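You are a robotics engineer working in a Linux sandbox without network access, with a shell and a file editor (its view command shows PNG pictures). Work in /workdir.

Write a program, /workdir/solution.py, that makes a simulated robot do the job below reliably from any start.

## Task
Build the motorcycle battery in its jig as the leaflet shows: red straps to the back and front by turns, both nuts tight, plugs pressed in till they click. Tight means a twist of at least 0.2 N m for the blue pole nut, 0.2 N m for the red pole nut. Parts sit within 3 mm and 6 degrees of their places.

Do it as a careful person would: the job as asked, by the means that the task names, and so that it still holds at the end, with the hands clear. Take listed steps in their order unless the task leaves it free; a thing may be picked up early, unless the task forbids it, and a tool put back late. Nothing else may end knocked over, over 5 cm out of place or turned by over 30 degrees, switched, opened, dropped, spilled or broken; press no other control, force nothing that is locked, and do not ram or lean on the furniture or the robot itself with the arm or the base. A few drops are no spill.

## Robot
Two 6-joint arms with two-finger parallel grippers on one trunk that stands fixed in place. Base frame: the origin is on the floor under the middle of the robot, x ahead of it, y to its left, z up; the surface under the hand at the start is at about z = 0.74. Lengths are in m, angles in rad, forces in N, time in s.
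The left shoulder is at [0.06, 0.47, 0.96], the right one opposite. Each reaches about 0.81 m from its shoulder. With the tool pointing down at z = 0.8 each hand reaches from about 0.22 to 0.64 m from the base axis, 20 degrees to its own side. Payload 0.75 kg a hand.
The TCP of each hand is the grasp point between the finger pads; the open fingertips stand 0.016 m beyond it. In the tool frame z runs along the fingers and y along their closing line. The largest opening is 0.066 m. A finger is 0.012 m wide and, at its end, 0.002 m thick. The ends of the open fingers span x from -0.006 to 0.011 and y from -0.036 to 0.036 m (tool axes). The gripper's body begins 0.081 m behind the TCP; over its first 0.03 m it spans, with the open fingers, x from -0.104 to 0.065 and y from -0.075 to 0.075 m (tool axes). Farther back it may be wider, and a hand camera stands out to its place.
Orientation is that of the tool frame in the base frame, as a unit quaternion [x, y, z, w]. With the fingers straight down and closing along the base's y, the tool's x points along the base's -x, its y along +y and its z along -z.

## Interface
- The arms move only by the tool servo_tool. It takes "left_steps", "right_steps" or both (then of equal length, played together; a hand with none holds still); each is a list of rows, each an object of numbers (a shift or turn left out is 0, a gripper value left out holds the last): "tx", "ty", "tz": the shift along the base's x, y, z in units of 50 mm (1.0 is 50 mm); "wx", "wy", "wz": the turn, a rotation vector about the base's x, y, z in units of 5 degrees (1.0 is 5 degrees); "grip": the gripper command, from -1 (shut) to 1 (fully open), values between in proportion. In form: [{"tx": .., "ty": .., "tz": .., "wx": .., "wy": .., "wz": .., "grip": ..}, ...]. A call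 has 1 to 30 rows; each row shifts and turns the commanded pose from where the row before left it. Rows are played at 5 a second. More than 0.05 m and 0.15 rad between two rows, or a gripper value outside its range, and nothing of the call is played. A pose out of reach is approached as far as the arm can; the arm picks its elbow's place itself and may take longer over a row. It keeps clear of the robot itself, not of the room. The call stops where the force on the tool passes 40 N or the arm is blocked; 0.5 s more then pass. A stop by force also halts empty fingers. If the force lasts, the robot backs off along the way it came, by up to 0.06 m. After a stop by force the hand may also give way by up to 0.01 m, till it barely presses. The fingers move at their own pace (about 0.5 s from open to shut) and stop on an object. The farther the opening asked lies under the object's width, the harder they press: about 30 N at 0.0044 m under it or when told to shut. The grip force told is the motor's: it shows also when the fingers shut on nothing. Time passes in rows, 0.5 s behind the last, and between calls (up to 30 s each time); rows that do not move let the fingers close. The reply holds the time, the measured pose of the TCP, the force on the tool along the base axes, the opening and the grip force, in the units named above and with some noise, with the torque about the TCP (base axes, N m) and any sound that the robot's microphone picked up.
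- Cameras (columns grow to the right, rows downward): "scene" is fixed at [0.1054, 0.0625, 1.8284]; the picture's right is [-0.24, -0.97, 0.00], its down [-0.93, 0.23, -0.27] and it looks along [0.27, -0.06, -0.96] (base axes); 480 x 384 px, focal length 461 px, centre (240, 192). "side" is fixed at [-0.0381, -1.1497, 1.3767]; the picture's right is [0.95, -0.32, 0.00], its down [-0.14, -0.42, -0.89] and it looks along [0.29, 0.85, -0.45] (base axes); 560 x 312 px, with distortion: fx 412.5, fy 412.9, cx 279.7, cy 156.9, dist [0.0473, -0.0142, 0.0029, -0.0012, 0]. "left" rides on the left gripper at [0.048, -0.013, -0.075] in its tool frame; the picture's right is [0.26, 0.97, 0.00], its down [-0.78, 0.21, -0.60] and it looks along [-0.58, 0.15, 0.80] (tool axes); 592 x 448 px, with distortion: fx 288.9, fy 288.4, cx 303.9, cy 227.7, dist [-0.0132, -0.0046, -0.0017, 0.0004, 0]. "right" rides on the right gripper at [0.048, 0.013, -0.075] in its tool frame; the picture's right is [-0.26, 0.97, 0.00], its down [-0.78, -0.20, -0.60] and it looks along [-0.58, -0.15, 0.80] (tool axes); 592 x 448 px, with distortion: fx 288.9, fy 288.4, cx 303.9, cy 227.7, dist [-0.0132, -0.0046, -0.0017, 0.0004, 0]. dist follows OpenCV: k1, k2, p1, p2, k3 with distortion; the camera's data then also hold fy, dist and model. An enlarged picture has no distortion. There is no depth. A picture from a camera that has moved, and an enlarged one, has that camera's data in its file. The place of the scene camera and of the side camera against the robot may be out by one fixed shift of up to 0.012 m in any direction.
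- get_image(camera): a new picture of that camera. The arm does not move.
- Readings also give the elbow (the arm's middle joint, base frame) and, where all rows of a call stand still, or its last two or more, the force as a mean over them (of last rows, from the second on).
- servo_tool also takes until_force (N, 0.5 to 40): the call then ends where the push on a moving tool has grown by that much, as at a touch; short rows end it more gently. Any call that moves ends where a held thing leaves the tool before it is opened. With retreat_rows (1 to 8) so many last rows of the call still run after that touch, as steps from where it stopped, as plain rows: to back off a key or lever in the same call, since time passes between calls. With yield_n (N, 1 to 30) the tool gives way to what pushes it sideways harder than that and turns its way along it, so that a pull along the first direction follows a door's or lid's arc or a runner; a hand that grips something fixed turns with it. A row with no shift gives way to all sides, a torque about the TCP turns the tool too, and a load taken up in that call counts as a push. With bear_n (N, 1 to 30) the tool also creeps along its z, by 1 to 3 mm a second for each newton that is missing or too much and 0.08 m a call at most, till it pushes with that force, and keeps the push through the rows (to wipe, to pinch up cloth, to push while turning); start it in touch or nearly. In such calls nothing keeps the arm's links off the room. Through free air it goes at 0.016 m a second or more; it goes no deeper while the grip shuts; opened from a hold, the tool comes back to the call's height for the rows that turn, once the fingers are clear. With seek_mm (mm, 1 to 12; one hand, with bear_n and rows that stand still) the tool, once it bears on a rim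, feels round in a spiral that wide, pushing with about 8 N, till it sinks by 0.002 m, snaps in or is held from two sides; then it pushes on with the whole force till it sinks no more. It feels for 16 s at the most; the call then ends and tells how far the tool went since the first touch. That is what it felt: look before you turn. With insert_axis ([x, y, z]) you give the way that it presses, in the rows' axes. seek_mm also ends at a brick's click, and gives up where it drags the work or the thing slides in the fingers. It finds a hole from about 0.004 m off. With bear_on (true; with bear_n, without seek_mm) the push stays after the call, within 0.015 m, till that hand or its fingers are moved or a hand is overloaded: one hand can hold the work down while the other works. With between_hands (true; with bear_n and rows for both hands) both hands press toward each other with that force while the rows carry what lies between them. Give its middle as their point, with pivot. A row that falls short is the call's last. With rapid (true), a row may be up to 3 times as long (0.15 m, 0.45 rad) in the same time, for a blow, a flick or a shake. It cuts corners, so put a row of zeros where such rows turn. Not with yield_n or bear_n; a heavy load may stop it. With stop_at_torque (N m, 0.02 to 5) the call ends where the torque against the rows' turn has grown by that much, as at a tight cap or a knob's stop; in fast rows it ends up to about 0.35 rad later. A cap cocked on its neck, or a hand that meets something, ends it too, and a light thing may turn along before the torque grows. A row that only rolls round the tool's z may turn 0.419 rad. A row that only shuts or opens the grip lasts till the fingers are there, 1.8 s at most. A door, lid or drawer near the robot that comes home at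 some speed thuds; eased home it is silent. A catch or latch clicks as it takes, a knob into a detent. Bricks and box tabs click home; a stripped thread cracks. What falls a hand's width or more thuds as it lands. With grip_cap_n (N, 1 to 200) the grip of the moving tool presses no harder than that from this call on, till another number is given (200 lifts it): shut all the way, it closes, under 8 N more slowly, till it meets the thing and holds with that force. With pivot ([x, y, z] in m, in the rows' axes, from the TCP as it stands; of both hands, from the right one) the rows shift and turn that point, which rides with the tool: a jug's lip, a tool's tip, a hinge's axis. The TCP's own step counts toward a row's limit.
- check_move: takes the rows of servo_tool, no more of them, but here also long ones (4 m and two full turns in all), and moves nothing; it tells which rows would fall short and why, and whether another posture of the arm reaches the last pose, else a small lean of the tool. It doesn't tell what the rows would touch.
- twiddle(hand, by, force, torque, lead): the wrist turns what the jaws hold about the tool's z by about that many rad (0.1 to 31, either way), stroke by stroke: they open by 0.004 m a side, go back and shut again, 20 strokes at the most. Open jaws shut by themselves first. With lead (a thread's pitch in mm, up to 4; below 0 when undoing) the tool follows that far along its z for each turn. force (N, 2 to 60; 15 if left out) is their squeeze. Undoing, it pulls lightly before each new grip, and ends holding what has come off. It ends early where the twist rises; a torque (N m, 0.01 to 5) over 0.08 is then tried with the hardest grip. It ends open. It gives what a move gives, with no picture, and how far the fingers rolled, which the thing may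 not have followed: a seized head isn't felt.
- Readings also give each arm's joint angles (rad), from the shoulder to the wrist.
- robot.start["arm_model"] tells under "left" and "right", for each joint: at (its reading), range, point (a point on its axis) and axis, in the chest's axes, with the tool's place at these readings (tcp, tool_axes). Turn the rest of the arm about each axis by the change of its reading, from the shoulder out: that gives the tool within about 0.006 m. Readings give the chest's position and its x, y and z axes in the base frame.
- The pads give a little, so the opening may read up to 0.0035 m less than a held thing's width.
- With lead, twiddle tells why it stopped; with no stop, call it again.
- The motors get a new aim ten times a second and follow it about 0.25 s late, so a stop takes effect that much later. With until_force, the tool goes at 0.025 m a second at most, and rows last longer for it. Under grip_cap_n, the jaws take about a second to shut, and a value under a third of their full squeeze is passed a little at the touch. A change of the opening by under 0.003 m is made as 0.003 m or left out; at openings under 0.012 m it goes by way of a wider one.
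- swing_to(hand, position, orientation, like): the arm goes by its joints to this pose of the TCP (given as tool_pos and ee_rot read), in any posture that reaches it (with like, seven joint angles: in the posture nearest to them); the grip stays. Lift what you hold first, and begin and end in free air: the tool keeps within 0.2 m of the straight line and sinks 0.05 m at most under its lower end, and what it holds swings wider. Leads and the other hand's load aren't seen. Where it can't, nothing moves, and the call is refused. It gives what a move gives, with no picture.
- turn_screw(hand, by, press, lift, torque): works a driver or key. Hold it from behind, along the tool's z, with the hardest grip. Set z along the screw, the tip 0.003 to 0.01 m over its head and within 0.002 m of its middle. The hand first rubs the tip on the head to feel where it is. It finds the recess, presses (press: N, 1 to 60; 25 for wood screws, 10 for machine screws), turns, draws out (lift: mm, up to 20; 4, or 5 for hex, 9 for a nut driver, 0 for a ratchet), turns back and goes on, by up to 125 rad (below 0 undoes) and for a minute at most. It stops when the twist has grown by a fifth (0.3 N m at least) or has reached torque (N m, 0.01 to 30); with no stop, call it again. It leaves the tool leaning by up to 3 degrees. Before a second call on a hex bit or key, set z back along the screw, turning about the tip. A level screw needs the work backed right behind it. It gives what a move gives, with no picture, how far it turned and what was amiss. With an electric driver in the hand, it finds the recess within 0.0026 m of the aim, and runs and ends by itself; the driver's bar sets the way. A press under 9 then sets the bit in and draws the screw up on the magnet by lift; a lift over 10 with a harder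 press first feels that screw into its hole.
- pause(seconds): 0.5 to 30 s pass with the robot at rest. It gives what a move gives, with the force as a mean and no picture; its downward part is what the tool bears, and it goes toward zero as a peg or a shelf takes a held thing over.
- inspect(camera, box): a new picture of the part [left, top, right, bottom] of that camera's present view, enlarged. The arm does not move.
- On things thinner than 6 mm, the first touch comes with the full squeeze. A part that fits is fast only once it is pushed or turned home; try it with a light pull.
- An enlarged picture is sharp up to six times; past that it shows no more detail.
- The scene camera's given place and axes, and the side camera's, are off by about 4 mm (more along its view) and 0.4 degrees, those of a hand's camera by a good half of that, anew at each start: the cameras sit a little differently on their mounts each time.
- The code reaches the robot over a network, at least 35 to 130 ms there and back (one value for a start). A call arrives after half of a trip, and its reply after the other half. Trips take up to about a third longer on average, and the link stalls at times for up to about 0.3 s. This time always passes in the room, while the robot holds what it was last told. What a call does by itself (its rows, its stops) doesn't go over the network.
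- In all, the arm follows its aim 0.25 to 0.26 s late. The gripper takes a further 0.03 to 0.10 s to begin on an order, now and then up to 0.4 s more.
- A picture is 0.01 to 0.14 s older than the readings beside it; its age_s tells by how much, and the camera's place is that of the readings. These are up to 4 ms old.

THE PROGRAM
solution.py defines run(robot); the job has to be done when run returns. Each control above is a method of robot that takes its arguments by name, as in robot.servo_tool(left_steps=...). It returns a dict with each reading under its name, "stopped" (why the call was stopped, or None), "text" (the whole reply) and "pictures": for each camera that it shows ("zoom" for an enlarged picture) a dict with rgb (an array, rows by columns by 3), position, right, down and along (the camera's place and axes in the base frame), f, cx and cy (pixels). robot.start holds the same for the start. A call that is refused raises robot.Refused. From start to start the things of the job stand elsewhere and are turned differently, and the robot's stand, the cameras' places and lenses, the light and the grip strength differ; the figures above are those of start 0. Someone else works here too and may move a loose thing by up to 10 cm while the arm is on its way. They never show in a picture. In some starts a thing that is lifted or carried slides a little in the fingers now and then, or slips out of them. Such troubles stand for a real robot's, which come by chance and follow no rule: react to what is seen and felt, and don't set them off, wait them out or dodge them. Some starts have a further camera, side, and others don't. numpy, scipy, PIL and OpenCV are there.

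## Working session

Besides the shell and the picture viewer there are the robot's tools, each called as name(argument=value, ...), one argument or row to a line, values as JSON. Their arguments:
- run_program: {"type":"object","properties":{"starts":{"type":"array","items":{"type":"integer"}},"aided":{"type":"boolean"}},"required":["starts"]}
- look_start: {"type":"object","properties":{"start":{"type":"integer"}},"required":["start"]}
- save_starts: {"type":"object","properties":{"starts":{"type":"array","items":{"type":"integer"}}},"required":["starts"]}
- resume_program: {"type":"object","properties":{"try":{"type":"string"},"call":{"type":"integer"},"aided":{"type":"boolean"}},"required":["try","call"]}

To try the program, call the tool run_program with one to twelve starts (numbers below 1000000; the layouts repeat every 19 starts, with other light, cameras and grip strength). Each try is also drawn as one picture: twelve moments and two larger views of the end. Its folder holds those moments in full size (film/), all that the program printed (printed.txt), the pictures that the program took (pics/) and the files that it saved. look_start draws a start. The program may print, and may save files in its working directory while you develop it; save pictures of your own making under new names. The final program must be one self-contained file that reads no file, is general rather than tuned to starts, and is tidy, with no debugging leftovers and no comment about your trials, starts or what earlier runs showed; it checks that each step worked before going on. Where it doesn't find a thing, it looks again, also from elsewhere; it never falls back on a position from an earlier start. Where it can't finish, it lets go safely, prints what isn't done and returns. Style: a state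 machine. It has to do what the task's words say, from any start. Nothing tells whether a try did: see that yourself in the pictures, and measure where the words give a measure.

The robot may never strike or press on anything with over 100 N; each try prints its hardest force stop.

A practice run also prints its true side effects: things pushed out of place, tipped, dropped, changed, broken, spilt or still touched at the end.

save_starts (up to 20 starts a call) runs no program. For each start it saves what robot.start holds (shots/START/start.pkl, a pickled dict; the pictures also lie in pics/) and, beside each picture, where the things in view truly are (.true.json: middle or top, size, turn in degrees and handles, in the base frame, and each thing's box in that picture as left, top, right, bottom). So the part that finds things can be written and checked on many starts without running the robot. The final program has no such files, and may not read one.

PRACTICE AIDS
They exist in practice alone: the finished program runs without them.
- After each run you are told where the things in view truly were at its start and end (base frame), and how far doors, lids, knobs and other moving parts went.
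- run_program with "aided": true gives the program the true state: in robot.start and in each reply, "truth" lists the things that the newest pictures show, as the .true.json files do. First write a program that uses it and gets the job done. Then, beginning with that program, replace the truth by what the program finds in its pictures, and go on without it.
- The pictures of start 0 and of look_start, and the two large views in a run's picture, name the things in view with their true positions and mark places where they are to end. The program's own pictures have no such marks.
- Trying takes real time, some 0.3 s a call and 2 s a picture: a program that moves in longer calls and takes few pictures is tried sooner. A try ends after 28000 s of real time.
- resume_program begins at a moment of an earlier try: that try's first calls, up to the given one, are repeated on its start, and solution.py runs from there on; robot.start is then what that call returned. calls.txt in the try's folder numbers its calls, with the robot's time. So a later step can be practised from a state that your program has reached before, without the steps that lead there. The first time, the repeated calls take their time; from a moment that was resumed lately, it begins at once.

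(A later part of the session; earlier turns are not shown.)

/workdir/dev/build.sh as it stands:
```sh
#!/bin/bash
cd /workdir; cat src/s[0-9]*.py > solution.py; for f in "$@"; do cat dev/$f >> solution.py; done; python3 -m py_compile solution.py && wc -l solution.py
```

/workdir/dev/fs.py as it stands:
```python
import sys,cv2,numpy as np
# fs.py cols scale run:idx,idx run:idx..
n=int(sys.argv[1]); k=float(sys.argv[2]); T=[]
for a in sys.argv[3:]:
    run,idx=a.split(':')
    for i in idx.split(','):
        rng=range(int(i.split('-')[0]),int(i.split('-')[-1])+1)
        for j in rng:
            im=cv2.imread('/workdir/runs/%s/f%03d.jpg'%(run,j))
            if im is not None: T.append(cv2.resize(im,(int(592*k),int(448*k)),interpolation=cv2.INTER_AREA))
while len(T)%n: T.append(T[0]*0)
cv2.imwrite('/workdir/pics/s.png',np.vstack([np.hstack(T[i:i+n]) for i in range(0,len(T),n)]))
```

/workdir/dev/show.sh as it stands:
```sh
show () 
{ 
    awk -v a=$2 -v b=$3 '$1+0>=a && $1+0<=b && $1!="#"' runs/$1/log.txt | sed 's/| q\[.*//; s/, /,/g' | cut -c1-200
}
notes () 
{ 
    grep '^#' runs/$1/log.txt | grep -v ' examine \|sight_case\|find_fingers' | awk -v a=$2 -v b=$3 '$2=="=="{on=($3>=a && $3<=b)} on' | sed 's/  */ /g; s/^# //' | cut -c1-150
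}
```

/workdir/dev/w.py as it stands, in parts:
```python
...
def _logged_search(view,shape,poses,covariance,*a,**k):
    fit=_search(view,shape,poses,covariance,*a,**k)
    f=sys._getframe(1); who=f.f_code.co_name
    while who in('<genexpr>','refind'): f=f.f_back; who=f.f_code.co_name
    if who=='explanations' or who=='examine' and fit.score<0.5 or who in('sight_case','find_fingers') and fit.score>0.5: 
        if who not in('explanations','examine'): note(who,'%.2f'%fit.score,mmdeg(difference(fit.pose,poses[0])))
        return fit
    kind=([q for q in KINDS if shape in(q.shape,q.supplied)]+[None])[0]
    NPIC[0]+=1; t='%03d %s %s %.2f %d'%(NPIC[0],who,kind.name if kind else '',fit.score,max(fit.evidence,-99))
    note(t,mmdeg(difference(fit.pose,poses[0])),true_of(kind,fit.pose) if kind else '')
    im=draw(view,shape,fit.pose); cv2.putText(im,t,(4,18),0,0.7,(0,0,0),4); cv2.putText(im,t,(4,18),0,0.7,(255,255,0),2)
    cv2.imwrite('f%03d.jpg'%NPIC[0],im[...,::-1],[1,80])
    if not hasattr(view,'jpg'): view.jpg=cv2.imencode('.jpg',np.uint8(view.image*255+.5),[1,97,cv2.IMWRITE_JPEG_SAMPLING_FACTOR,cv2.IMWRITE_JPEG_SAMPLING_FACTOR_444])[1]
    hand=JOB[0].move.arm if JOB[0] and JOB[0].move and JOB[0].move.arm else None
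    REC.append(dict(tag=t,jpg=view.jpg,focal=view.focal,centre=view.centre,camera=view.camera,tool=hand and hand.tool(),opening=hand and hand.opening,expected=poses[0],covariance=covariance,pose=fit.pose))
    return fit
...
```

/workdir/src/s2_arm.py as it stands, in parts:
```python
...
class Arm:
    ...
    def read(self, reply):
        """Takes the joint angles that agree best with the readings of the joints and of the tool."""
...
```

resume_program(
  try="038_start79",
  call=422,
  aided=true,
)

```text
start 79: the program ran to its end; ended at 1209 s after 244 calls; force stops 0; side effects: none; picture: runs/039_start79/film.png
truly, at the start (base frame, m): minus end group middle [0.44, 0.302, 0.816], turned -90.0 degrees; small plate group middle [0.44, 0.41, 0.8], turned -90.0 degrees; small plate group middle [0.44, 0.23, 0.8], turned -90.0 degrees; small plate group middle [0.44, 0.338, 0.8], turned -90.0 degrees; small plate group middle [0.44, 0.266, 0.8], turned -90.0 degrees; plus end group middle [0.44, 0.374, 0.816], turned 90.0 degrees; small battery cover middle [0.331, -0.038, 0.758], turned 67.0 degrees; post seal middle [0.47, -0.105, 0.744], turned 80.0 degrees; terminal bush middle [0.369, -0.448, 0.744], turned -120.0 degrees; post seal middle [0.565, 0.091, 0.744], turned 84.0 degrees; terminal bush middle [0.517, -0.203, 0.744], turned -9.0 degrees; blue pole nut middle [0.427, -0.217, 0.747], turned -124.0 degrees; red pole nut middle [0.507, -0.244, 0.747], turned -98.0 degrees; filler plug middle [0.344, -0.313, 0.759], turned -90.0 degrees; filler plug middle [0.38, -0.313, 0.759], turned -90.0 degrees; filler plug middle [0.416, -0.313, 0.759], turned -90.0 degrees
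truly, at the end (base frame, m): minus end group middle [0.459, 0.097, 0.822], turned -90.0 degrees; small plate group middle [0.461, 0.029, 0.806], turned 90.0 degrees; small plate group middle [0.46, 0.051, 0.806], turned -90.0 degrees; small plate group middle [0.46, 0.075, 0.806], turned 90.0 degrees; small plate group middle [0.459, 0.007, 0.806], turned -90.0 degrees; plus end group middle [0.459, -0.017, 0.822], turned 90.0 degrees; small battery cover middle [0.46, 0.04, 0.86], turned -90.0 degrees; post seal middle [0.44, -0.017, 0.87], turned -172.0 degrees; terminal bush middle [0.44, -0.017, 0.878], turned -69.0 degrees; terminal bush middle [0.44, 0.097, 0.878], turned 99.0 degrees; blue pole nut middle [0.427, -0.217, 0.747], turned -124.0 degrees; red pole nut middle [0.507, -0.244, 0.747], turned -98.0 degrees; filler plug middle [0.344, -0.313, 0.759], turned -90.0 degrees; filler plug middle [0.38, -0.313, 0.759], turned -90.0 degrees; filler plug middle [0.416, -0.313, 0.759], turned -90.0 degrees; filler plug middle [0.344, -0.347, 0.759], turned -90.0 degrees
{'SURVEY': 2, 'CHOOSE': 7, 'PICK': 7, 'SET_DOWN': 2, 'FIT': 5, 'CHECK': 4, 'LOST': 1} 376 s
```

```bash
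cd /workdir; source dev/show.sh; notes 039_start79 0 9999
```

```text
== 422 SURVEY seal on the minus post 0s cpu 1 89MB
missing {}
== 463 CHOOSE seal on the minus post 89s cpu 47 208MB
move left lean 100 cost 8.1 False tilt 113 [0.4506 0.0924 0.9026] [0.548 0.272 0.7505]
== 463 PICK seal on the minus post 112s cpu 71 208MB
034 pick seal 0.36 6 [ 4.1 -0.7 -0.4 1.1 0.5 -2.6] true [0.445, 0.099, 0.891] tilt 66 off [ 6. -8. 10.]
035 pick seal 0.92 62 [ 3.8 -0.9 -8.8 -0.1 0.8 -0.3] true [0.445, 0.099, 0.891] tilt 66 off [ 6. -8. 1.]
reach_down True [-0.6 -0.9 -0.4]
== 472 SET_DOWN seal on the minus post 127s cpu 71 208MB
036 inspect_hold 0.65 27 [ 0.2 0.4 -0.9 1.4 0. 0.6] 
== 481 CHOOSE seal on the minus post 141s cpu 71 208MB
move left lean 50 cost 3.8 True tilt 90 [0.5479 0.2712 0.7505] [0.4459 0.0891 0.8648]
== 481 PICK seal on the minus post 141s cpu 72 208MB
037 pick seal 0.85 55 [-0.4 0.1 -1.1 -0.5 0. -0.6] true [0.544, 0.284, 0.75] tilt 90 off [ 4. -9. -1.]
038 pick seal 0.94 64 [-0.5 -0.2 -2.9 -0.4 0. -0.6] true [0.544, 0.284, 0.75] tilt 90 off [ 3. -9. -2.]
reach_down True [-0. 0.8 -1.2]
== 493 FIT seal on the minus post 149s cpu 72 208MB
039 inspect_hold 0.85 42 [ 2.3 1.4 -0.7 -0.1 -0.2 0. ] 
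040 register cover 0.86 47 [ 0.2 0.8 -0. -0. 0.1 -0. ] true [0.46, 0.04, 0.86] tilt 0 off [ 5. -8. -1.]
041 post_shift 0.74 23 [ 0.1 -0. 0. -0. -0. 0. ] 
tap [-0.1 1.1 13.9] aim [0. 0.] entry 26.5
push_home -0.2 False
== 504 CHECK seal on the minus post 166s cpu 72 212MB
042 check seal 0.80 50 [-0.8 -0.1 0.4 0. -0.2 0. ] true [0.44, 0.097, 0.87] tilt 180 off [ 5. -7. -1.]
== 505 CHOOSE seal on the plus post 166s cpu 72 212MB
move left lean 90 cost 8.0 False tilt 89 [0.362 0.1383 0.7505] [0.548 0.272 0.7505]
== 505 PICK seal on the plus post 181s cpu 87 212MB
043 pick seal 0.75 45 [-0. -0.6 -1.1 0. -0.3 0.1] true [0.361, 0.147, 0.75] tilt 90 off [ 5. -9. -1.]
044 pick seal 0.78 48 [ 0.2 -0.5 -1.9 0. -0.2 0.1] true [0.361, 0.147, 0.75] tilt 90 off [ 5. -9. -1.]
reach_down True [-0.5 -0.9 -0.7]
== 516 SET_DOWN seal on the plus post 192s cpu 87 212MB
045 inspect_hold 0.81 35 [-0.2 1. -1.7 0.2 0. 0. ] 
== 522 CHOOSE seal on the plus post 200s cpu 87 212MB
move left lean 50 cost 3.8 True tilt 90 [0.5482 0.2726 0.7505] [ 0.4462 -0.0259 0.8649]
== 522 PICK seal on the plus post 201s cpu 87 212MB
046 pick seal 0.85 55 [ 0. -0.8 -1.1 -0.5 -0. 0.1] true [0.544, 0.284, 0.75] tilt 90 off [ 4. -8. -1.]
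047 pick seal 0.95 65 [-0.1 -1.1 -2.9 -0.4 -0. 0. ] true [0.544, 0.284, 0.75] tilt 90 off [ 4. -9. -2.]
reach_down True [ 1.3 -0.1 1. ]
== 533 FIT seal on the plus post 208s cpu 88 212MB
048 inspect_hold 0.87 42 [ 2.9 -0.5 -1.5 0.1 0.3 -0. ] 
049 register cover 0.81 83 [ 0.1 0.7 0.3 -0.1 0.1 -0.2] true [0.46, 0.04, 0.86] tilt 0 off [ 5. -8. -1.]
050 post_shift 0.65 18 [ 0.4 0.3 0.1 0. 0. -0. ] 
tap [-1.2 -2.4 25.8] aim [0. 0.] entry 26.5
051 inspect_hold 0.95 49 [ 1.6 -0.3 0.5 -1.2 -6.6 0. ] 
tap [-0.3 -1.6 25.9] aim [0. 0.] entry 26.5
052 inspect_hold 0.86 41 [ 0. -0. 0.4 -0.1 -2.2 0.1] 
tap [ 1.7 -0.4 26.2] aim [0. 0.5] entry 26.5
053 inspect_hold 0.91 45 [-0.1 0. 0. 0. 0.3 -0. ] 
tap [-1.2 -2.1 22.7] aim [-1. 0.5] entry 26.5
054 inspect_hold 0.83 36 [ 1.2 -0.3 2.3 -4.1 -13.2 0.2] 
055 inspect_hold 0.90 41 [ 0.5 -0.1 0.6 -1.4 -3.9 0. ] 
056 register cover 0.79 89 [ 0.5 0.6 0.3 -0. 0.5 -0. ] true [0.46, 0.04, 0.86] tilt 0 off [ 6. -8. -1.]
057 post_shift 0.67 19 [ 0.3 0.4 0. 0. -0. 0. ] 
tap [-0.1 -1.8 24.3] aim [0. 0.] entry 26.5
058 inspect_hold 0.91 41 [-0.1 0. 0.7 -0.4 -2.3 0. ] 
tap [ 0.5 -0.2 12.1] aim [0. 0.5] entry 26.5
push_home -1.3 False
== 586 CHECK seal on the plus post 277s cpu 89 217MB
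059 check seal 0.79 48 [-1.1 -0.8 -0.1 0. -0.4 0. ] true [0.44, -0.018, 0.87] tilt 0 off [ 6. -8. -1.]
== 587 CHOOSE bush on the minus post 278s cpu 89 217MB
move right lean 40 cost 3.3 True tilt 0 [ 0.5219 -0.2107 0.7395] [0.4459 0.0891 0.8728]
== 587 PICK bush on the minus post 280s cpu 91 217MB
060 pick red nut 0.90 72 [ 1.9 0.2 0.6 -0. -0.1 0. ] true [0.507, -0.244, 0.747] tilt 0 off [ 8. -8. 1.]
061 pick red nut 0.91 72 [ 1.8 0.3 0.7 0. -0.1 0. ] true [0.507, -0.244, 0.747] tilt 0 off [ 8. -7. 1.]
062 pick bush 0.94 65 [ 2.5 -0.5 0.6 -0.1 -0.1 -0. ] true [0.517, -0.203, 0.744] tilt 0 off [ 7. -8. 1.]
063 pick bush 0.94 65 [ 2.5 -0.5 0.7 -0.1 -0.2 -0. ] true [0.517, -0.203, 0.744] tilt 0 off [ 7. -8. 1.]
reach_down True [-0. -0.3 -0.6]
== 602 FIT bush on the minus post 291s cpu 91 217MB
064 inspect_hold bush 0.87 43 [-0.2 -0.4 0.5 0.3 -0.2 0. ] true [0.443, 0.094, 0.93] tilt 0 off [ 6. -8. -1.]
065 register cover 0.79 56 [-0.2 0.6 0.3 -0.2 0.1 0.2] true [0.46, 0.04, 0.86] tilt 0 off [ 5. -8. -1.]
066 post_shift 0.86 30 [-0.3 0.1 0. -0. 0. 0. ] 
tap [ 0.7 -0.9 8.2] aim [0. 0.] entry 18.5
push_home 6.0 False
== 618 CHECK bush on the minus post 313s cpu 92 217MB
067 register cover 0.74 53 [ 0.1 1.3 -0.1 -0.1 0.2 -0. ] true [0.46, 0.04, 0.86] tilt 0 off [ 5. -7. -1.]
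068 check bush 0.62 23 [-0.7 -0.2 -0.3 0.6 -0.9 -0. ] true [0.44, 0.097, 0.878] tilt 0 off [ 6. -7. -1.]
== 620 CHOOSE bush on the plus post 314s cpu 92 217MB
move right lean 14 cost 0.9 True tilt 0 [ 0.3758 -0.4563 0.7398] [ 0.4462 -0.0259 0.8729]
== 620 PICK bush on the plus post 315s cpu 92 217MB
069 pick bush 0.82 52 [ 1.8 1.5 1.1 0.2 -0. -0. ] true [0.369, -0.448, 0.744] tilt 0 off [ 9. -7. 1.]
070 pick bush 0.91 61 [ 1.7 1.2 1.9 1.3 -0.1 -0. ] true [0.369, -0.448, 0.744] tilt 0 off [ 8. -7. 2.]
reach_down True [ 0.1 -0.2 -0.8]
== 631 FIT bush on the plus post 322s cpu 93 217MB
raised Lost()
== 632 LOST bush on the plus post 324s cpu 93 217MB
SETBACK the part slipped from the fingers
lost f71 [-0.109 -0.276 0.004] tilt 0
== 635 SURVEY bush on the plus post 325s cpu 93 217MB
missing {}
== 644 CHOOSE bush on the plus post 352s cpu 109 261MB
move right lean 14 cost 0.9 True tilt 0 [ 0.3619 -0.2532 0.7401] [ 0.4462 -0.0259 0.8729]
== 644 PICK bush on the plus post 353s cpu 109 261MB
083 pick bush 0.94 63 [ 2.5 0.1 0.2 -0.1 -0.2 0. ] true [0.356, -0.244, 0.744] tilt 0 off [ 8. -9. 1.]
084 pick bush 0.95 65 [ 2.5 0.1 0.2 -0.3 -0.7 0. ] true [0.356, -0.244, 0.744] tilt 0 off [ 8. -9. 1.]
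reach_down True [-0.1 0.6 0.2]
== 654 FIT bush on the plus post 361s cpu 110 261MB
085 inspect_hold bush 0.88 39 [-0.3 -0.3 0.7 0. 0. -0. ] true [0.443, -0.019, 0.928] tilt 1 off [ 6. -7. 0.]
086 register cover 0.80 52 [ 0.7 1.1 0.8 -0.1 0.1 -0. ] true [0.46, 0.04, 0.86] tilt 0 off [ 6. -7. -0.]
087 post_shift 0.91 32 [-0.3 0.6 0. -0. 0. 0. ] 
tap [-0.3 0.9 6.2] aim [0. 0.] entry 18.5
push_home 0.5 False
== 665 CHECK bush on the plus post 375s cpu 110 261MB
088 check bush 0.74 44 [-1. -0.6 1. 0.4 -1. 0. ] true [0.44, -0.017, 0.878] tilt 0 off [ 6. -8. 1.]
```

```bash
cd /workdir; awk '$1+0>=537 && $1+0<=586 && $1!="#" || ($2=="tap" && p) {print; p=1} $1+0>586{p=0}' runs/039_start79/log.txt | sed 's/, /,/g' | cut -c1-220
```

```text
539 1006 l  6x[-5.6,2.3,-24.9,0.2,-0.3,-0.0] | [436.7,-2.0,916.2] F[1.0,0.5,0.5] T0.07 o17.0 |  | q[1.08,0.609,0.0,1.379,-0.927,0.757,1.405]
540 1007 l  2x[2.6,3.3,-3.0,0.0,0.4,0.5] | [436.9,0.1,912.6] F[0.8,0.0,0.8] T0.07 o17.0 |  | q[1.077,0.609,0.0,1.391,-0.932,0.75,1.412]
541 1008 l  2x[1.1,-3.0,3.2,-0.4,-0.5,-0.6] | [437.5,-1.8,912.9] F[-0.6,0.4,1.4] T0.04 o17.0 |  | q[1.077,0.611,0.0,1.391,-0.941,0.742,1.415]
542 1009 l  2x[0.3,0.6,13.5,-1.0,-0.5,0.3] | [437.0,-0.4,912.0] F[0.4,-0.7,-1.4] T-0.05 o17.0 |  | q[1.077,0.611,0.0,1.391,-0.932,0.747,1.412]
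543 1012 l until_f=5 11x[-4.1,0.1,-34.2,1.7,0.8,-0.0] | [435.0,-1.2,907.6] F[0.8,1.2,3.2] T-0.04 o17.0 | stopped in row 8: force | q[1.086,0.621,0.0,1.395,-0.963,0.754,1.436]
544 1014 l until_f=6 8x[3.0,3.0,-19.9,0.2,1.0,0.6] | [436.0,-3.3,907.5] F[0.2,0.8,1.3] T-0.03 o17.0 | stopped in row 7: force | q[1.082,0.623,0.0,1.386,-0.946,0.747,1.435]
# tap [-1.2 -2.4 25.8] aim [0. 0.] entry 26.5
545 1015 l  2x[0.6,-1.1,14.3,-0.8,-0.4,0.0] | [435.7,-2.5,908.6] F[-0.2,0.1,-1.7] T-0.05 o17.0 |  | q[1.08,0.621,0.0,1.379,-0.922,0.754,1.407]
547 1017 l  7x[2.2,1.8,-8.2,1.8,7.0,-0.4] | [436.2,-2.3,914.2] F[-1.7,3.4,-0.4] T-0.01 o17.0 |  | q[1.052,0.621,0.0,1.304,-0.7,0.801,1.203]
548 1020 l until_f=5 11x[-3.5,-0.7,-20.5,0.5,-0.0,-0.5] | [436.5,-3.9,909.0] F[0.4,0.4,1.4] T-0.04 o17.0 | stopped in row 11: force | q[1.056,0.63,0.0,1.312,-0.724,0.785,1.21]
549 1022 l until_f=6 8x[0.9,3.6,-20.2,0.5,0.9,0.8] | [436.1,-4.3,908.8] F[-0.1,0.0,0.4] T-0.02 o17.0 | stopped in row 7: force | q[1.056,0.63,0.0,1.312,-0.723,0.784,1.229]
# tap [-0.3 -1.6 25.9] aim [0. 0.] entry 26.5
550 1023 l  2x[0.5,-1.1,14.3,-0.8,-0.4,0.0] | [435.4,-3.7,910.0] F[0.3,0.1,-0.8] T-0.05 o17.0 |  | q[1.054,0.63,0.0,1.304,-0.702,0.798,1.208]
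552 1024 l  3x[2.9,2.5,5.1,0.1,2.1,-0.3] | [437.6,-2.2,913.3] F[0.1,-0.3,-1.7] T-0.05 o17.0 |  | q[1.038,0.627,0.0,1.279,-0.634,0.815,1.14]
553 1025 l  2x[-3.3,-2.6,1.0,-0.0,-0.0,-0.3] | [435.7,-3.9,915.8] F[0.5,-1.8,0.5] T0.01 o17.0 |  | q[1.044,0.625,0.0,1.278,-0.632,0.819,1.14]
554 1026 l  2x[1.3,4.7,-18.4,1.6,0.9,0.1] | [435.9,-4.2,915.8] F[0.2,-1.1,0.2] T0.01 o17.0 |  | q[1.044,0.625,0.0,1.278,-0.632,0.817,1.136]
555 1027 l  2x[0.8,1.0,-0.4,0.1,0.0,0.1] | [436.0,-2.8,913.8] F[1.2,-1.2,-0.3] T0.06 o17.0 |  | q[1.04,0.625,0.0,1.283,-0.632,0.813,1.136]
556 1030 l until_f=5 11x[0.5,0.1,-16.8,0.0,-0.1,0.0] | [438.7,-3.1,909.3] F[-1.0,0.9,1.7] T0.0 o17.0 | stopped in row 11: force | q[1.038,0.627,0.0,1.3,-0.658,0.778,1.166]
557 1032 l until_f=6 8x[-4.1,0.4,-20.4,1.6,1.0,0.0] | [438.5,-3.4,909.3] F[-0.2,0.7,1.6] T-0.07 o17.0 | stopped in row 7: force | q[1.04,0.63,0.0,1.295,-0.658,0.789,1.159]
# tap [ 1.7 -0.4 26.2] aim [0.  0.5] entry 26.5
558 1033 l  2x[0.5,-1.1,14.3,-0.8,-0.4,-0.0] | [437.9,-2.5,910.4] F[0.9,0.5,-1.8] T-0.06 o17.0 |  | q[1.038,0.63,0.0,1.286,-0.641,0.803,1.143]
560 1034 l  2x[-3.5,-0.5,3.9,0.1,-0.0,0.2] | [435.4,-3.0,914.6] F[1.1,-1.0,-0.8] T-0.04 o17.0 |  | q[1.044,0.623,0.0,1.286,-0.641,0.812,1.141]
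561 1037 l until_f=5 11x[-1.2,2.1,-34.6,1.4,0.9,0.1] | [434.5,-4.1,909.0] F[-0.3,-0.2,3.4] T-0.04 o17.0 | stopped in row 9: force | q[1.049,0.63,0.0,1.295,-0.661,0.798,1.162]
562 1039 l until_f=6 8x[2.2,4.0,-20.1,0.6,0.8,0.6] | [434.7,-4.7,905.9] F[-1.1,-0.6,7.2] T0.05 o17.0 |  | q[1.047,0.632,0.0,1.306,-0.665,0.78,1.178]
# tap [-1.2 -2.1 22.7] aim [-1.   0.5] entry 26.5
564 1041 l  4x[-0.8,-4.2,51.2,-2.1,-1.0,-0.5] | [433.6,-1.6,923.4] F[1.0,0.0,-0.8] T-0.05 o17.0 |  | q[1.044,0.607,0.0,1.278,-0.614,0.836,1.117]
568 1045 l  17x[4.9,-5.6,-21.0,5.4,18.2,-2.0] | [437.9,-9.4,921.8] F[-3.0,4.6,-1.0] T-0.02 o17.0 |  | q[0.969,0.768,0.0,0.89,-0.216,1.187,0.752]
569 1046 l  2x[-0.9,1.1,-7.4,0.5,0.3,-0.3] | [438.3,-8.6,916.1] F[-0.6,0.8,0.9] T0.0 o17.0 |  | q[0.967,0.778,0.0,0.888,-0.213,1.187,0.74]
570 1047 l  2x[-2.0,-2.6,0.3,-0.1,-0.2,-0.3] | [438.3,-8.6,916.0] F[-1.0,2.2,-0.6] T0.01 o17.0 |  | q[0.967,0.778,0.0,0.888,-0.213,1.187,0.74]
571 1048 l  2x[-0.3,-1.2,0.3,-0.2,-0.2,-0.1] | [437.7,-10.6,916.2] F[0.0,0.9,0.4] T0.02 o17.0 |  | q[0.969,0.778,0.0,0.888,-0.213,1.182,0.74]
572 1050 l until_f=5 11x[0.7,0.6,-19.6,0.2,-0.1,0.4] | [437.7,-10.2,910.4] F[-1.1,2.3,-0.1] T0.01 o17.0 | stopped in row 6: force | q[0.969,0.778,0.0,0.909,-0.218,1.159,0.749]
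573 1052 l until_f=6 7x[-0.0,1.6,-19.8,0.9,0.4,0.3] | [437.8,-11.4,909.6] F[-1.7,2.4,1.5] T0.01 o17.0 | stopped in row 6: force | q[0.974,0.784,0.0,0.901,-0.229,1.162,0.752]
574 1054 l until_f=7 7x[1.7,4.2,-19.0,0.5,0.8,0.6] | [438.0,-11.2,909.4] F[0.9,-1.2,2.4] T-0.01 o17.0 | stopped in row 2: force | q[0.97,0.777,0.0,0.916,-0.22,1.145,0.756]
# tap [-0.1 -1.8 24.3] aim [0. 0.] entry 26.5
575 1055 l  2x[0.1,-1.0,14.5,-0.8,-0.4,-0.1] | [437.1,-8.0,909.7] F[0.1,-0.1,-2.2] T0.0 o17.0 |  | q[0.965,0.773,0.0,0.916,-0.211,1.162,0.749]
577 1056 l  3x[3.0,1.2,-8.1,1.4,2.8,-0.2] | [439.7,-8.0,920.6] F[-2.7,3.8,-1.5] T-0.01 o17.0 |  | q[0.955,0.798,0.0,0.831,-0.176,1.243,0.714]
578 1057 l  2x[-3.7,-1.8,-6.4,0.3,0.3,-0.5] | [438.6,-8.9,915.5] F[-1.7,1.0,0.2] T0.01 o17.0 |  | q[0.956,0.806,0.0,0.831,-0.176,1.241,0.714]
579 1058 l  2x[1.5,-3.4,5.3,-0.8,-0.6,-0.1] | [439.8,-12.8,918.9] F[-0.4,0.8,0.4] T-0.01 o17.0 |  | q[0.956,0.808,0.0,0.819,-0.169,1.232,0.709]
580 1059 l  2x[-1.4,3.3,-2.7,0.9,0.4,0.1] | [438.7,-10.2,915.9] F[-0.9,1.1,0.1] T-0.01 o17.0 |  | q[0.956,0.808,0.0,0.826,-0.176,1.239,0.709]
581 1060 l until_f=5 11x[0.6,0.3,-21.0,0.1,-0.1,0.3] | [438.6,-9.7,911.4] F[2.3,-2.9,0.9] T-0.02 o17.0 | stopped in row 3: force | q[0.956,0.808,0.0,0.84,-0.178,1.225,0.712]
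582 1063 l until_f=6 8x[-0.1,1.1,-20.8,0.5,0.3,0.4] | [439.4,-9.9,897.1] F[0.8,-0.8,1.6] T0.02 o18.9 |  | q[0.956,0.81,0.0,0.887,-0.182,1.169,0.73]
# tap [ 0.5 -0.2 12.1] aim [0.  0.5] entry 26.5
583 1065 l until_f=6 12x[-1.0,-1.6,-20.0,0.0,-0.0,0.0] | [438.4,-9.5,896.4] F[-1.6,2.9,-0.5] T-0.01 o18.9 | stopped in row 4: force | q[0.958,0.812,0.0,0.885,-0.185,1.175,0.735]
584 1068 l until_f=7 11x[2.0,2.1,-25.8,0.8,0.5,0.2] | [440.1,-11.2,883.7] F[-1.5,3.2,-0.1] T-0.03 o18.9 | stopped in row 11: force | q[0.958,0.836,0.0,0.881,-0.187,1.159,0.735]
585 1069 l  g-0.18 | [440.0,-11.4,883.9] F[-1.8,2.5,-0.4] T-0.05 o27.0 |  | q[0.958,0.836,0.0,0.881,-0.187,1.159,0.735]
586 1071 l  5x[-0.8,-0.5,44.6,-0.8,-0.4,-0.5] | [439.1,-11.1,912.0] F[-0.6,-0.8,-1.1] T-0.03 o27.0 |  | q[0.958,0.829,0.0,0.794,-0.176,1.262,0.71]
```

```bash
cd /workdir; python3 - <<'EOF'
import glob,re,numpy as np
for d in sorted(glob.glob('runs/03[3468]_*')):
    t=open(d+'/log.txt').read()
    v=np.array([[float(x) for x in m.split()] for m,e in re.findall(r'# tap \[([^\]]*)\] aim \[[^\]]*\] entry ([0-9.]+)',t) if float(e)==9.5 and float(m.split()[2])>9.2 or float(e)!=9.5 and float(m.split()[2])>float(e)-3] or [[0,0,0]])
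    n=len(re.findall('# tap',t)); f=len(re.findall(r'== \d+ FIT',t))
    print(d[5:],'taps',n,'fits',f,'rim stops',len(v),'lateral rms %.1f'%np.sqrt((v[:,:2]**2).sum(1).mean()))
EOF
```

```text
033_start38 taps 22 fits 19 rim stops 3 lateral rms 2.1
033_start39 taps 25 fits 19 rim stops 5 lateral rms 1.7
033_start40 taps 22 fits 19 rim stops 3 lateral rms 1.8
033_start41 taps 22 fits 19 rim stops 3 lateral rms 1.7
033_start42 taps 22 fits 21 rim stops 2 lateral rms 2.1
033_start43 taps 21 fits 20 rim stops 2 lateral rms 2.1
033_start44 taps 21 fits 20 rim stops 2 lateral rms 1.5
033_start45 taps 21 fits 19 rim stops 2 lateral rms 2.0
034_start46 taps 7 fits 10 rim stops 1 lateral rms 0.0
034_start47 taps 7 fits 9 rim stops 1 lateral rms 0.0
034_start48 taps 7 fits 8 rim stops 1 lateral rms 0.0
034_start49 taps 7 fits 10 rim stops 1 lateral rms 0.0
034_start50 taps 7 fits 13 rim stops 1 lateral rms 0.0
034_start51 taps 6 fits 10 rim stops 1 lateral rms 0.0
034_start52 taps 0 fits 0 rim stops 1 lateral rms 0.0
034_start53 taps 5 fits 9 rim stops 1 lateral rms 0.0
036_start49 taps 22 fits 19 rim stops 3 lateral rms 1.8
036_start52 taps 22 fits 19 rim stops 2 lateral rms 2.8
036_start55 taps 21 fits 19 rim stops 2 lateral rms 1.7
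036_start56 taps 23 fits 20 rim stops 4 lateral rms 1.7
036_start57 taps 16 fits 13 rim stops 3 lateral rms 0.9
036_start66 taps 21 fits 19 rim stops 2 lateral rms 1.4
036_start69 taps 22 fits 20 rim stops 3 lateral rms 1.8
036_start70 taps 22 fits 20 rim stops 3 lateral rms 1.0
038_start77 taps 25 fits 19 rim stops 6 lateral rms 2.4
038_start78 taps 23 fits 19 rim stops 4 lateral rms 1.5
038_start79 taps 27 fits 25 rim stops 4 lateral rms 1.9
038_start80 taps 21 fits 20 rim stops 2 lateral rms 1.5
038_start81 taps 21 fits 20 rim stops 2 lateral rms 2.2
038_start82 taps 22 fits 20 rim stops 2 lateral rms 1.6
038_start83 taps 23 fits 19 rim stops 4 lateral rms 1.9
038_start84 taps 22 fits 19 rim stops 3 lateral rms 2.4
```

```bash
cd /workdir; source dev/show.sh; notes 038_start82 256 330; show 038_start82 275 312; python3 dev/fs.py 4 0.65 038_start82:80-91
```

```text
== 256 CHOOSE seal on the minus post 370s cpu 29 213MB
move left lean -35 cost 3.4 True tilt 0 [ 0.399 -0.0576 0.7397] [0.392 0.1489 0.865 ]
== 256 PICK seal on the minus post 374s cpu 32 213MB
078 pick seal 0.90 59 [-0.7 -0.6 -0.8 -0.1 -0.1 -0. ] true [0.397, -0.06, 0.744] tilt 0 off [ 1. 2. -1.]
079 pick seal 0.91 60 [-0.6 -0.6 -1. -0.2 -0.6 -0. ] true [0.397, -0.06, 0.744] tilt 0 off [ 1. 2. -1.]
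reach_down True [ 0.7 -0.8 -0.9]
== 271 FIT seal on the minus post 389s cpu 32 213MB
080 inspect_hold seal 0.58 18 [ 2.2 0.7 -0.2 -0.2 0.6 -0. ] true [0.394, 0.148, 0.929] tilt 0 off [ 1. 1. -2.]
081 register cover 0.80 80 [-0.8 -0.9 -0.1 0.1 0.1 0.2] true [0.409, 0.09, 0.86] tilt 0 off [ 1. 1. -1.]
082 post_shift 0.00 -99 [0. 0. 0. 0. 0. 0.] 
tap [ 0.4 -0.3 14.9] aim [0. 0.] entry 26.5
push_home 13.2 False
== 285 CHECK seal on the minus post 410s cpu 32 213MB
083 register cover 0.96 120 [-0.7 -0.6 0. 0.1 0.1 0.1] true [0.409, 0.09, 0.86] tilt 0 off [ 2. 1. -1.]
084 check seal 0.84 53 [ 0.3 -0.1 14.4 0.3 -0.4 -0. ] true [0.39, 0.147, 0.884] tilt 1 off [ 2. 1. -0.]
SETBACK the part is not home
== 287 CHOOSE seal on the minus post 412s cpu 33 213MB
move left lean 5 cost 0.7 True tilt 0 [0.392 0.1489 0.8794] [0.392 0.1489 0.865 ]
== 287 PICK seal on the minus post 414s cpu 35 213MB
085 pick seal 0.88 51 [-1. -0.3 -0.2 0.1 0. 0. ] true [0.39, 0.147, 0.884] tilt 1 off [ 1. 2. -1.]
086 pick seal 0.90 52 [-0.9 -0.1 -0.4 1. -0.3 0. ] true [0.39, 0.147, 0.884] tilt 1 off [ 1. 2. -1.]
reach_down True [-0.8 -0.2 -1.7]
SETBACK the fingers missed the part
== 301 CHOOSE seal on the minus post 429s cpu 35 213MB
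move left lean 14 cost 0.8 True tilt 0 [0.391 0.1487 0.8792] [0.392 0.1489 0.865 ]
== 301 PICK seal on the minus post 431s cpu 37 213MB
087 pick seal 0.20 -8 [ 1.5 6.4 -0.2 -0. -0. -0. ] true [0.39, 0.148, 0.87] tilt 0 off [ 3. 7. 13.]
088 pick seal 0.95 52 [ 0.8 1.4 -12.6 0. 0.3 0. ] true [0.39, 0.148, 0.87] tilt 0 off [2. 2. 1.]
reach_down True [ 0.7 -0.3 0.9]
== 312 FIT seal on the minus post 443s cpu 37 213MB
089 inspect_hold seal 0.92 44 [ 0.1 -0.1 -0.9 0.5 0.5 0. ] true [0.394, 0.148, 0.924] tilt 1 off [ 2. 2. -0.]
090 register cover 0.81 52 [-0.4 0.2 0.5 0. 0.2 -0.1] true [0.409, 0.09, 0.86] tilt 0 off [ 2. 2. -0.]
091 post_shift 0.80 27 [-0. 0.4 0. 0. 0. 0. ] 
tap [-0.8 0.5 14.3] aim [0. 0.] entry 26.5
push_home -1.8 False
== 321 CHECK seal on the minus post 458s cpu 37 213MB
092 check seal 0.76 46 [-0.6 -0.1 -0.2 -0.1 -0.1 0. ] true [0.39, 0.148, 0.87] tilt 0 off [ 1. 1. -1.]
== 322 CHOOSE seal on the plus post 459s cpu 38 213MB
move right lean 20 cost 1.3 True tilt 0 [ 0.2253 -0.2791 0.7399] [0.3925 0.0339 0.865 ]
== 322 PICK seal on the plus post 459s cpu 38 213MB
093 pick seal 0.96 66 [-0.4 0.7 -0.1 0.1 -0. 0. ] true [0.223, -0.28, 0.744] tilt 0 off [ 2. 2. -0.]
094 pick seal 0.96 66 [-0.5 0.8 -0.2 0.2 -0. 0. ] true [0.223, -0.28, 0.744] tilt 0 off [ 2. 2. -0.]
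reach_down True [-0.5 0.8 -0.3]
276 533 l  7x[-5.8,-2.1,-34.9,1.7,0.2,-0.2] | [381.3,154.1,915.0] F[-0.4,-0.2,1.5] T0.05 o17.3 |  
277 534 l  2x[0.9,2.2,-3.6,-0.0,0.6,0.2] | [380.9,153.7,912.0] F[0.6,0.2,0.9] T0.04 o17.3 |  
278 535 l  2x[1.0,1.2,-0.6,0.3,-0.2,-0.1] | [381.4,155.0,910.4] F[-0.1,-0.4,1.1] T0.06 o17.3 |  
279 538 l until_f=5 11x[-1.8,-2.1,-16.6,-0.0,-0.2,0.1] | [381.9,154.3,894.5] F[-0.1,-0.6,1.5] T0.03 o19.0 |  
280 540 l until_f=6 14x[0.3,-0.0,-19.7,0.0,-0.1,0.0] | [381.7,154.6,892.8] F[0.2,-0.1,1.7] T-0.04 o19.0 | stopped in row 6: force 
281 541 l until_f=7 13x[0.3,3.0,-24.8,0.4,0.6,0.3] | [381.9,154.3,892.8] F[0.5,-0.4,-0.3] T-0.06 o19.0 | stopped in row 3: force 
282 542 l until_f=6 13x[0.1,3.2,-24.7,0.5,0.6,0.4] | [382.1,153.9,892.7] F[-0.2,1.0,0.8] T-0.03 o19.0 | stopped in row 3: force 
283 544 l until_f=7 13x[-0.1,3.6,-24.7,0.6,0.7,0.5] | [382.3,153.9,892.8] F[0.6,-0.1,0.5] T-0.01 o19.0 | stopped in row 4: force 
284 545 l  g-0.18 | [381.6,154.4,892.5] F[-0.3,-0.4,-0.4] T0.05 o26.9 |  
285 546 l  5x[-0.8,-0.6,41.2,-0.7,0.0,0.1] | [380.0,155.6,924.2] F[0.0,-0.3,-1.7] T-0.07 o26.9 |  
288 550 l  1x[-0.5,0.4,5.0,0.0,0.1,0.1] | [380.2,155.4,929.0] F[0.5,0.5,-1.6] T-0.05 o26.9 |  
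289 551 l  g0.00 | [380.2,155.6,929.9] F[-0.4,0.3,-1.7] T-0.1 o33.0 |  
290 558 l  30x[12.4,5.5,-0.9,-65.7,-10.0,159.9] | [392.0,159.1,939.4] F[-2.4,2.6,-0.4] T-0.02 o33.0 |  
291 561 l  12x[-0.7,-3.6,1.7,-10.8,2.3,78.8] | [391.7,154.6,940.6] F[-2.5,2.1,-0.5] T-0.03 o33.0 |  
293 563 l  4x[-2.8,-1.0,-24.4,0.4,-0.2,-0.1] | [393.1,152.7,921.4] F[0.9,-0.7,0.9] T0.02 o33.0 |  
294 564 l  2x[-3.3,3.2,-4.0,1.2,1.0,-0.4] | [390.7,155.3,918.0] F[-0.4,0.1,0.0] T-0.01 o33.0 |  
295 565 l  2x[0.6,-1.4,2.1,-1.6,-1.4,-0.0] | [388.6,155.5,910.1] F[1.7,-2.6,0.2] T-0.01 o33.0 |  
296 566 l  2x[4.4,-1.7,3.4,-0.7,-0.7,0.5] | [389.5,154.7,910.4] F[0.4,-0.1,-1.3] T0.01 o33.0 |  
297 568 l until_f=6 4x[-2.2,3.5,-25.6,1.3,1.5,0.3] | [389.7,155.0,897.6] F[0.1,-0.9,0.9] T0.05 o33.0 |  
298 570 l grip_ca=5 g-1.00 | [390.6,156.5,895.8] F[2.2,-0.4,4.3] T-0.02 o7.5 |  
299 571 l grip_ca=9 g-1.00 | [390.6,156.5,895.8] F[0.2,-1.1,4.5] T0.01 o7.5 |  
300 572 l  g0.00 | [390.5,156.6,895.6] F[0.7,-0.3,1.1] T0.0 o33.3 |  
301 574 l  6x[1.0,-1.0,50.9,-1.1,-1.0,-0.4] | [389.4,157.9,930.5] F[-0.2,-1.0,-2.2] T0.02 o33.3 |  
302 577 l  1x[-0.2,0.2,7.1,0.0,0.0,-0.1] | [389.1,158.1,938.3] F[-0.1,0.2,-1.8] T0.04 o33.3 |  
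303 578 l  g0.00 | [389.1,157.9,939.1] F[0.9,-0.6,-0.9] T0.04 o33.3 |  
304 584 l  30x[-0.3,-4.7,-0.3,-31.8,-17.6,-191.9] | [389.8,150.6,942.0] F[3.1,-2.2,0.1] T0.01 o33.3 |  
305 585 l  1x[0.0,0.0,0.0,0.0,0.0,0.0] | [389.8,150.7,942.0] F[2.6,-1.9,-0.2] T0.02 o33.3 |  
307 587 l  6x[1.1,2.3,-44.6,0.5,1.3,0.2] | [390.3,152.7,909.4] F[-0.3,0.3,0.5] T-0.04 o33.3 |  
308 588 l  3x[0.7,0.0,-8.8,-0.1,-0.0,0.2] | [390.9,151.4,901.5] F[0.6,-0.4,0.8] T0.0 o33.3 |  
309 590 l until_f=6 5x[0.1,0.3,-12.7,0.1,0.0,0.0] | [391.7,152.6,889.5] F[0.0,0.6,0.1] T-0.02 o33.3 |  
310 592 l grip_ca=5 g-1.00 | [392.1,152.8,887.5] F[0.6,0.3,3.7] T-0.03 o20.4 |  
311 593 l grip_ca=9 g-1.00 | [392.1,152.8,887.4] F[-0.2,0.2,3.1] T-0.04 o20.4 |  
312 595 l  4x[3.1,-2.3,41.4,-1.0,-1.3,-0.1] | [391.2,151.8,913.3] F[-0.6,-1.2,-0.8] T0.03 o20.4 |  
```

View /workdir/pics/s.png

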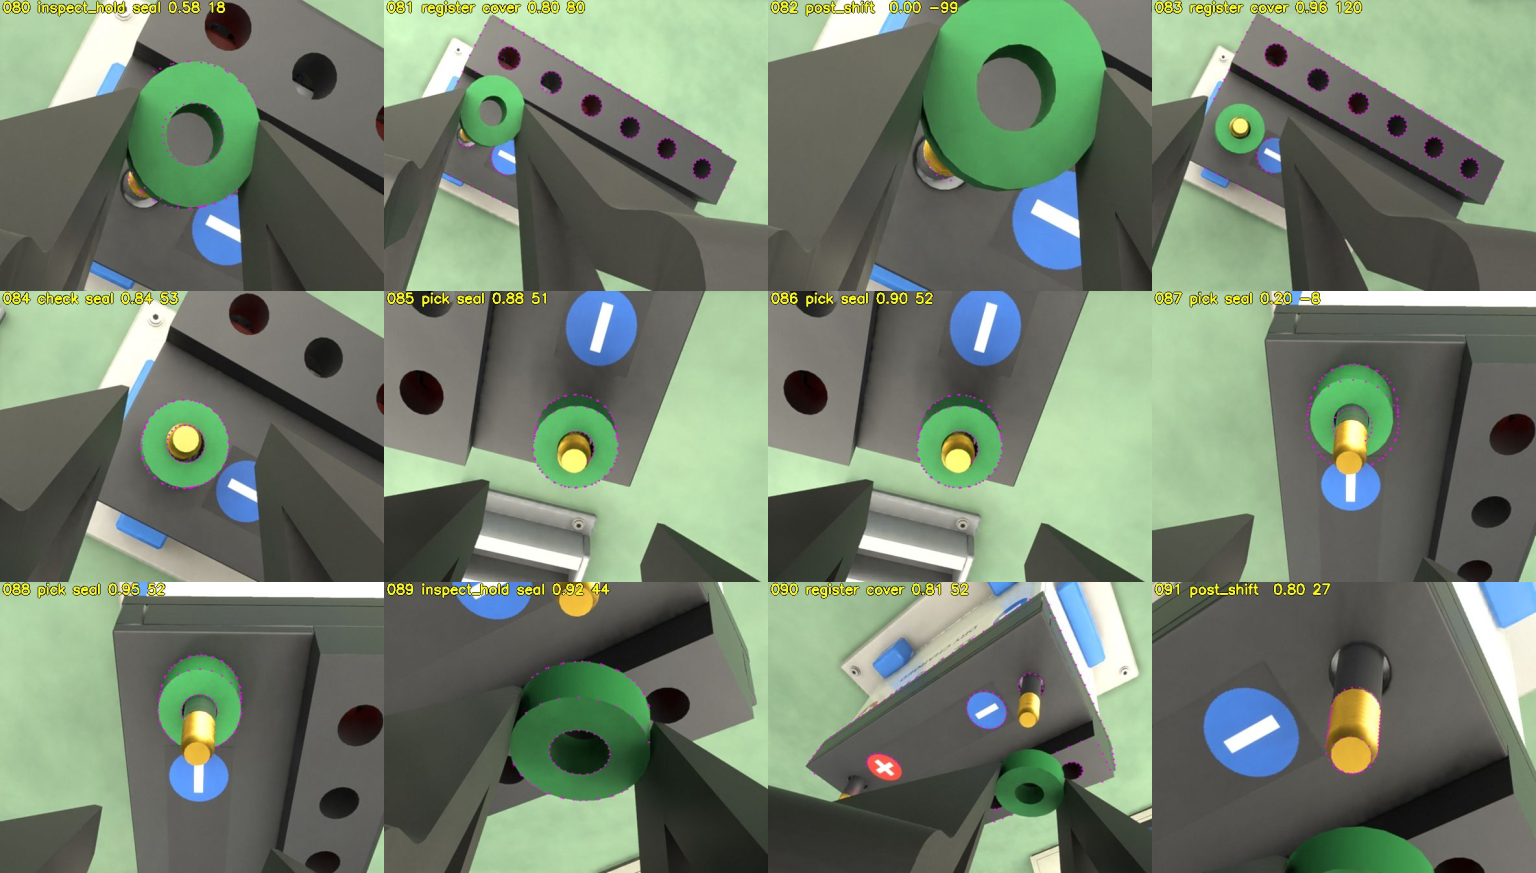

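```bash
cd /workdir; sed -i 's/kind=(\[q for q in KINDS if shape in(q.shape,q.supplied)\]+\[None\])\[0\]/kind=([q for q in KINDS if shape in(q.shape,q.supplied)]+[SEAL if who=="inspect_hold" else None])[0]/' dev/w.py; dev/build.sh w.py
```

```text
2435 solution.py
```

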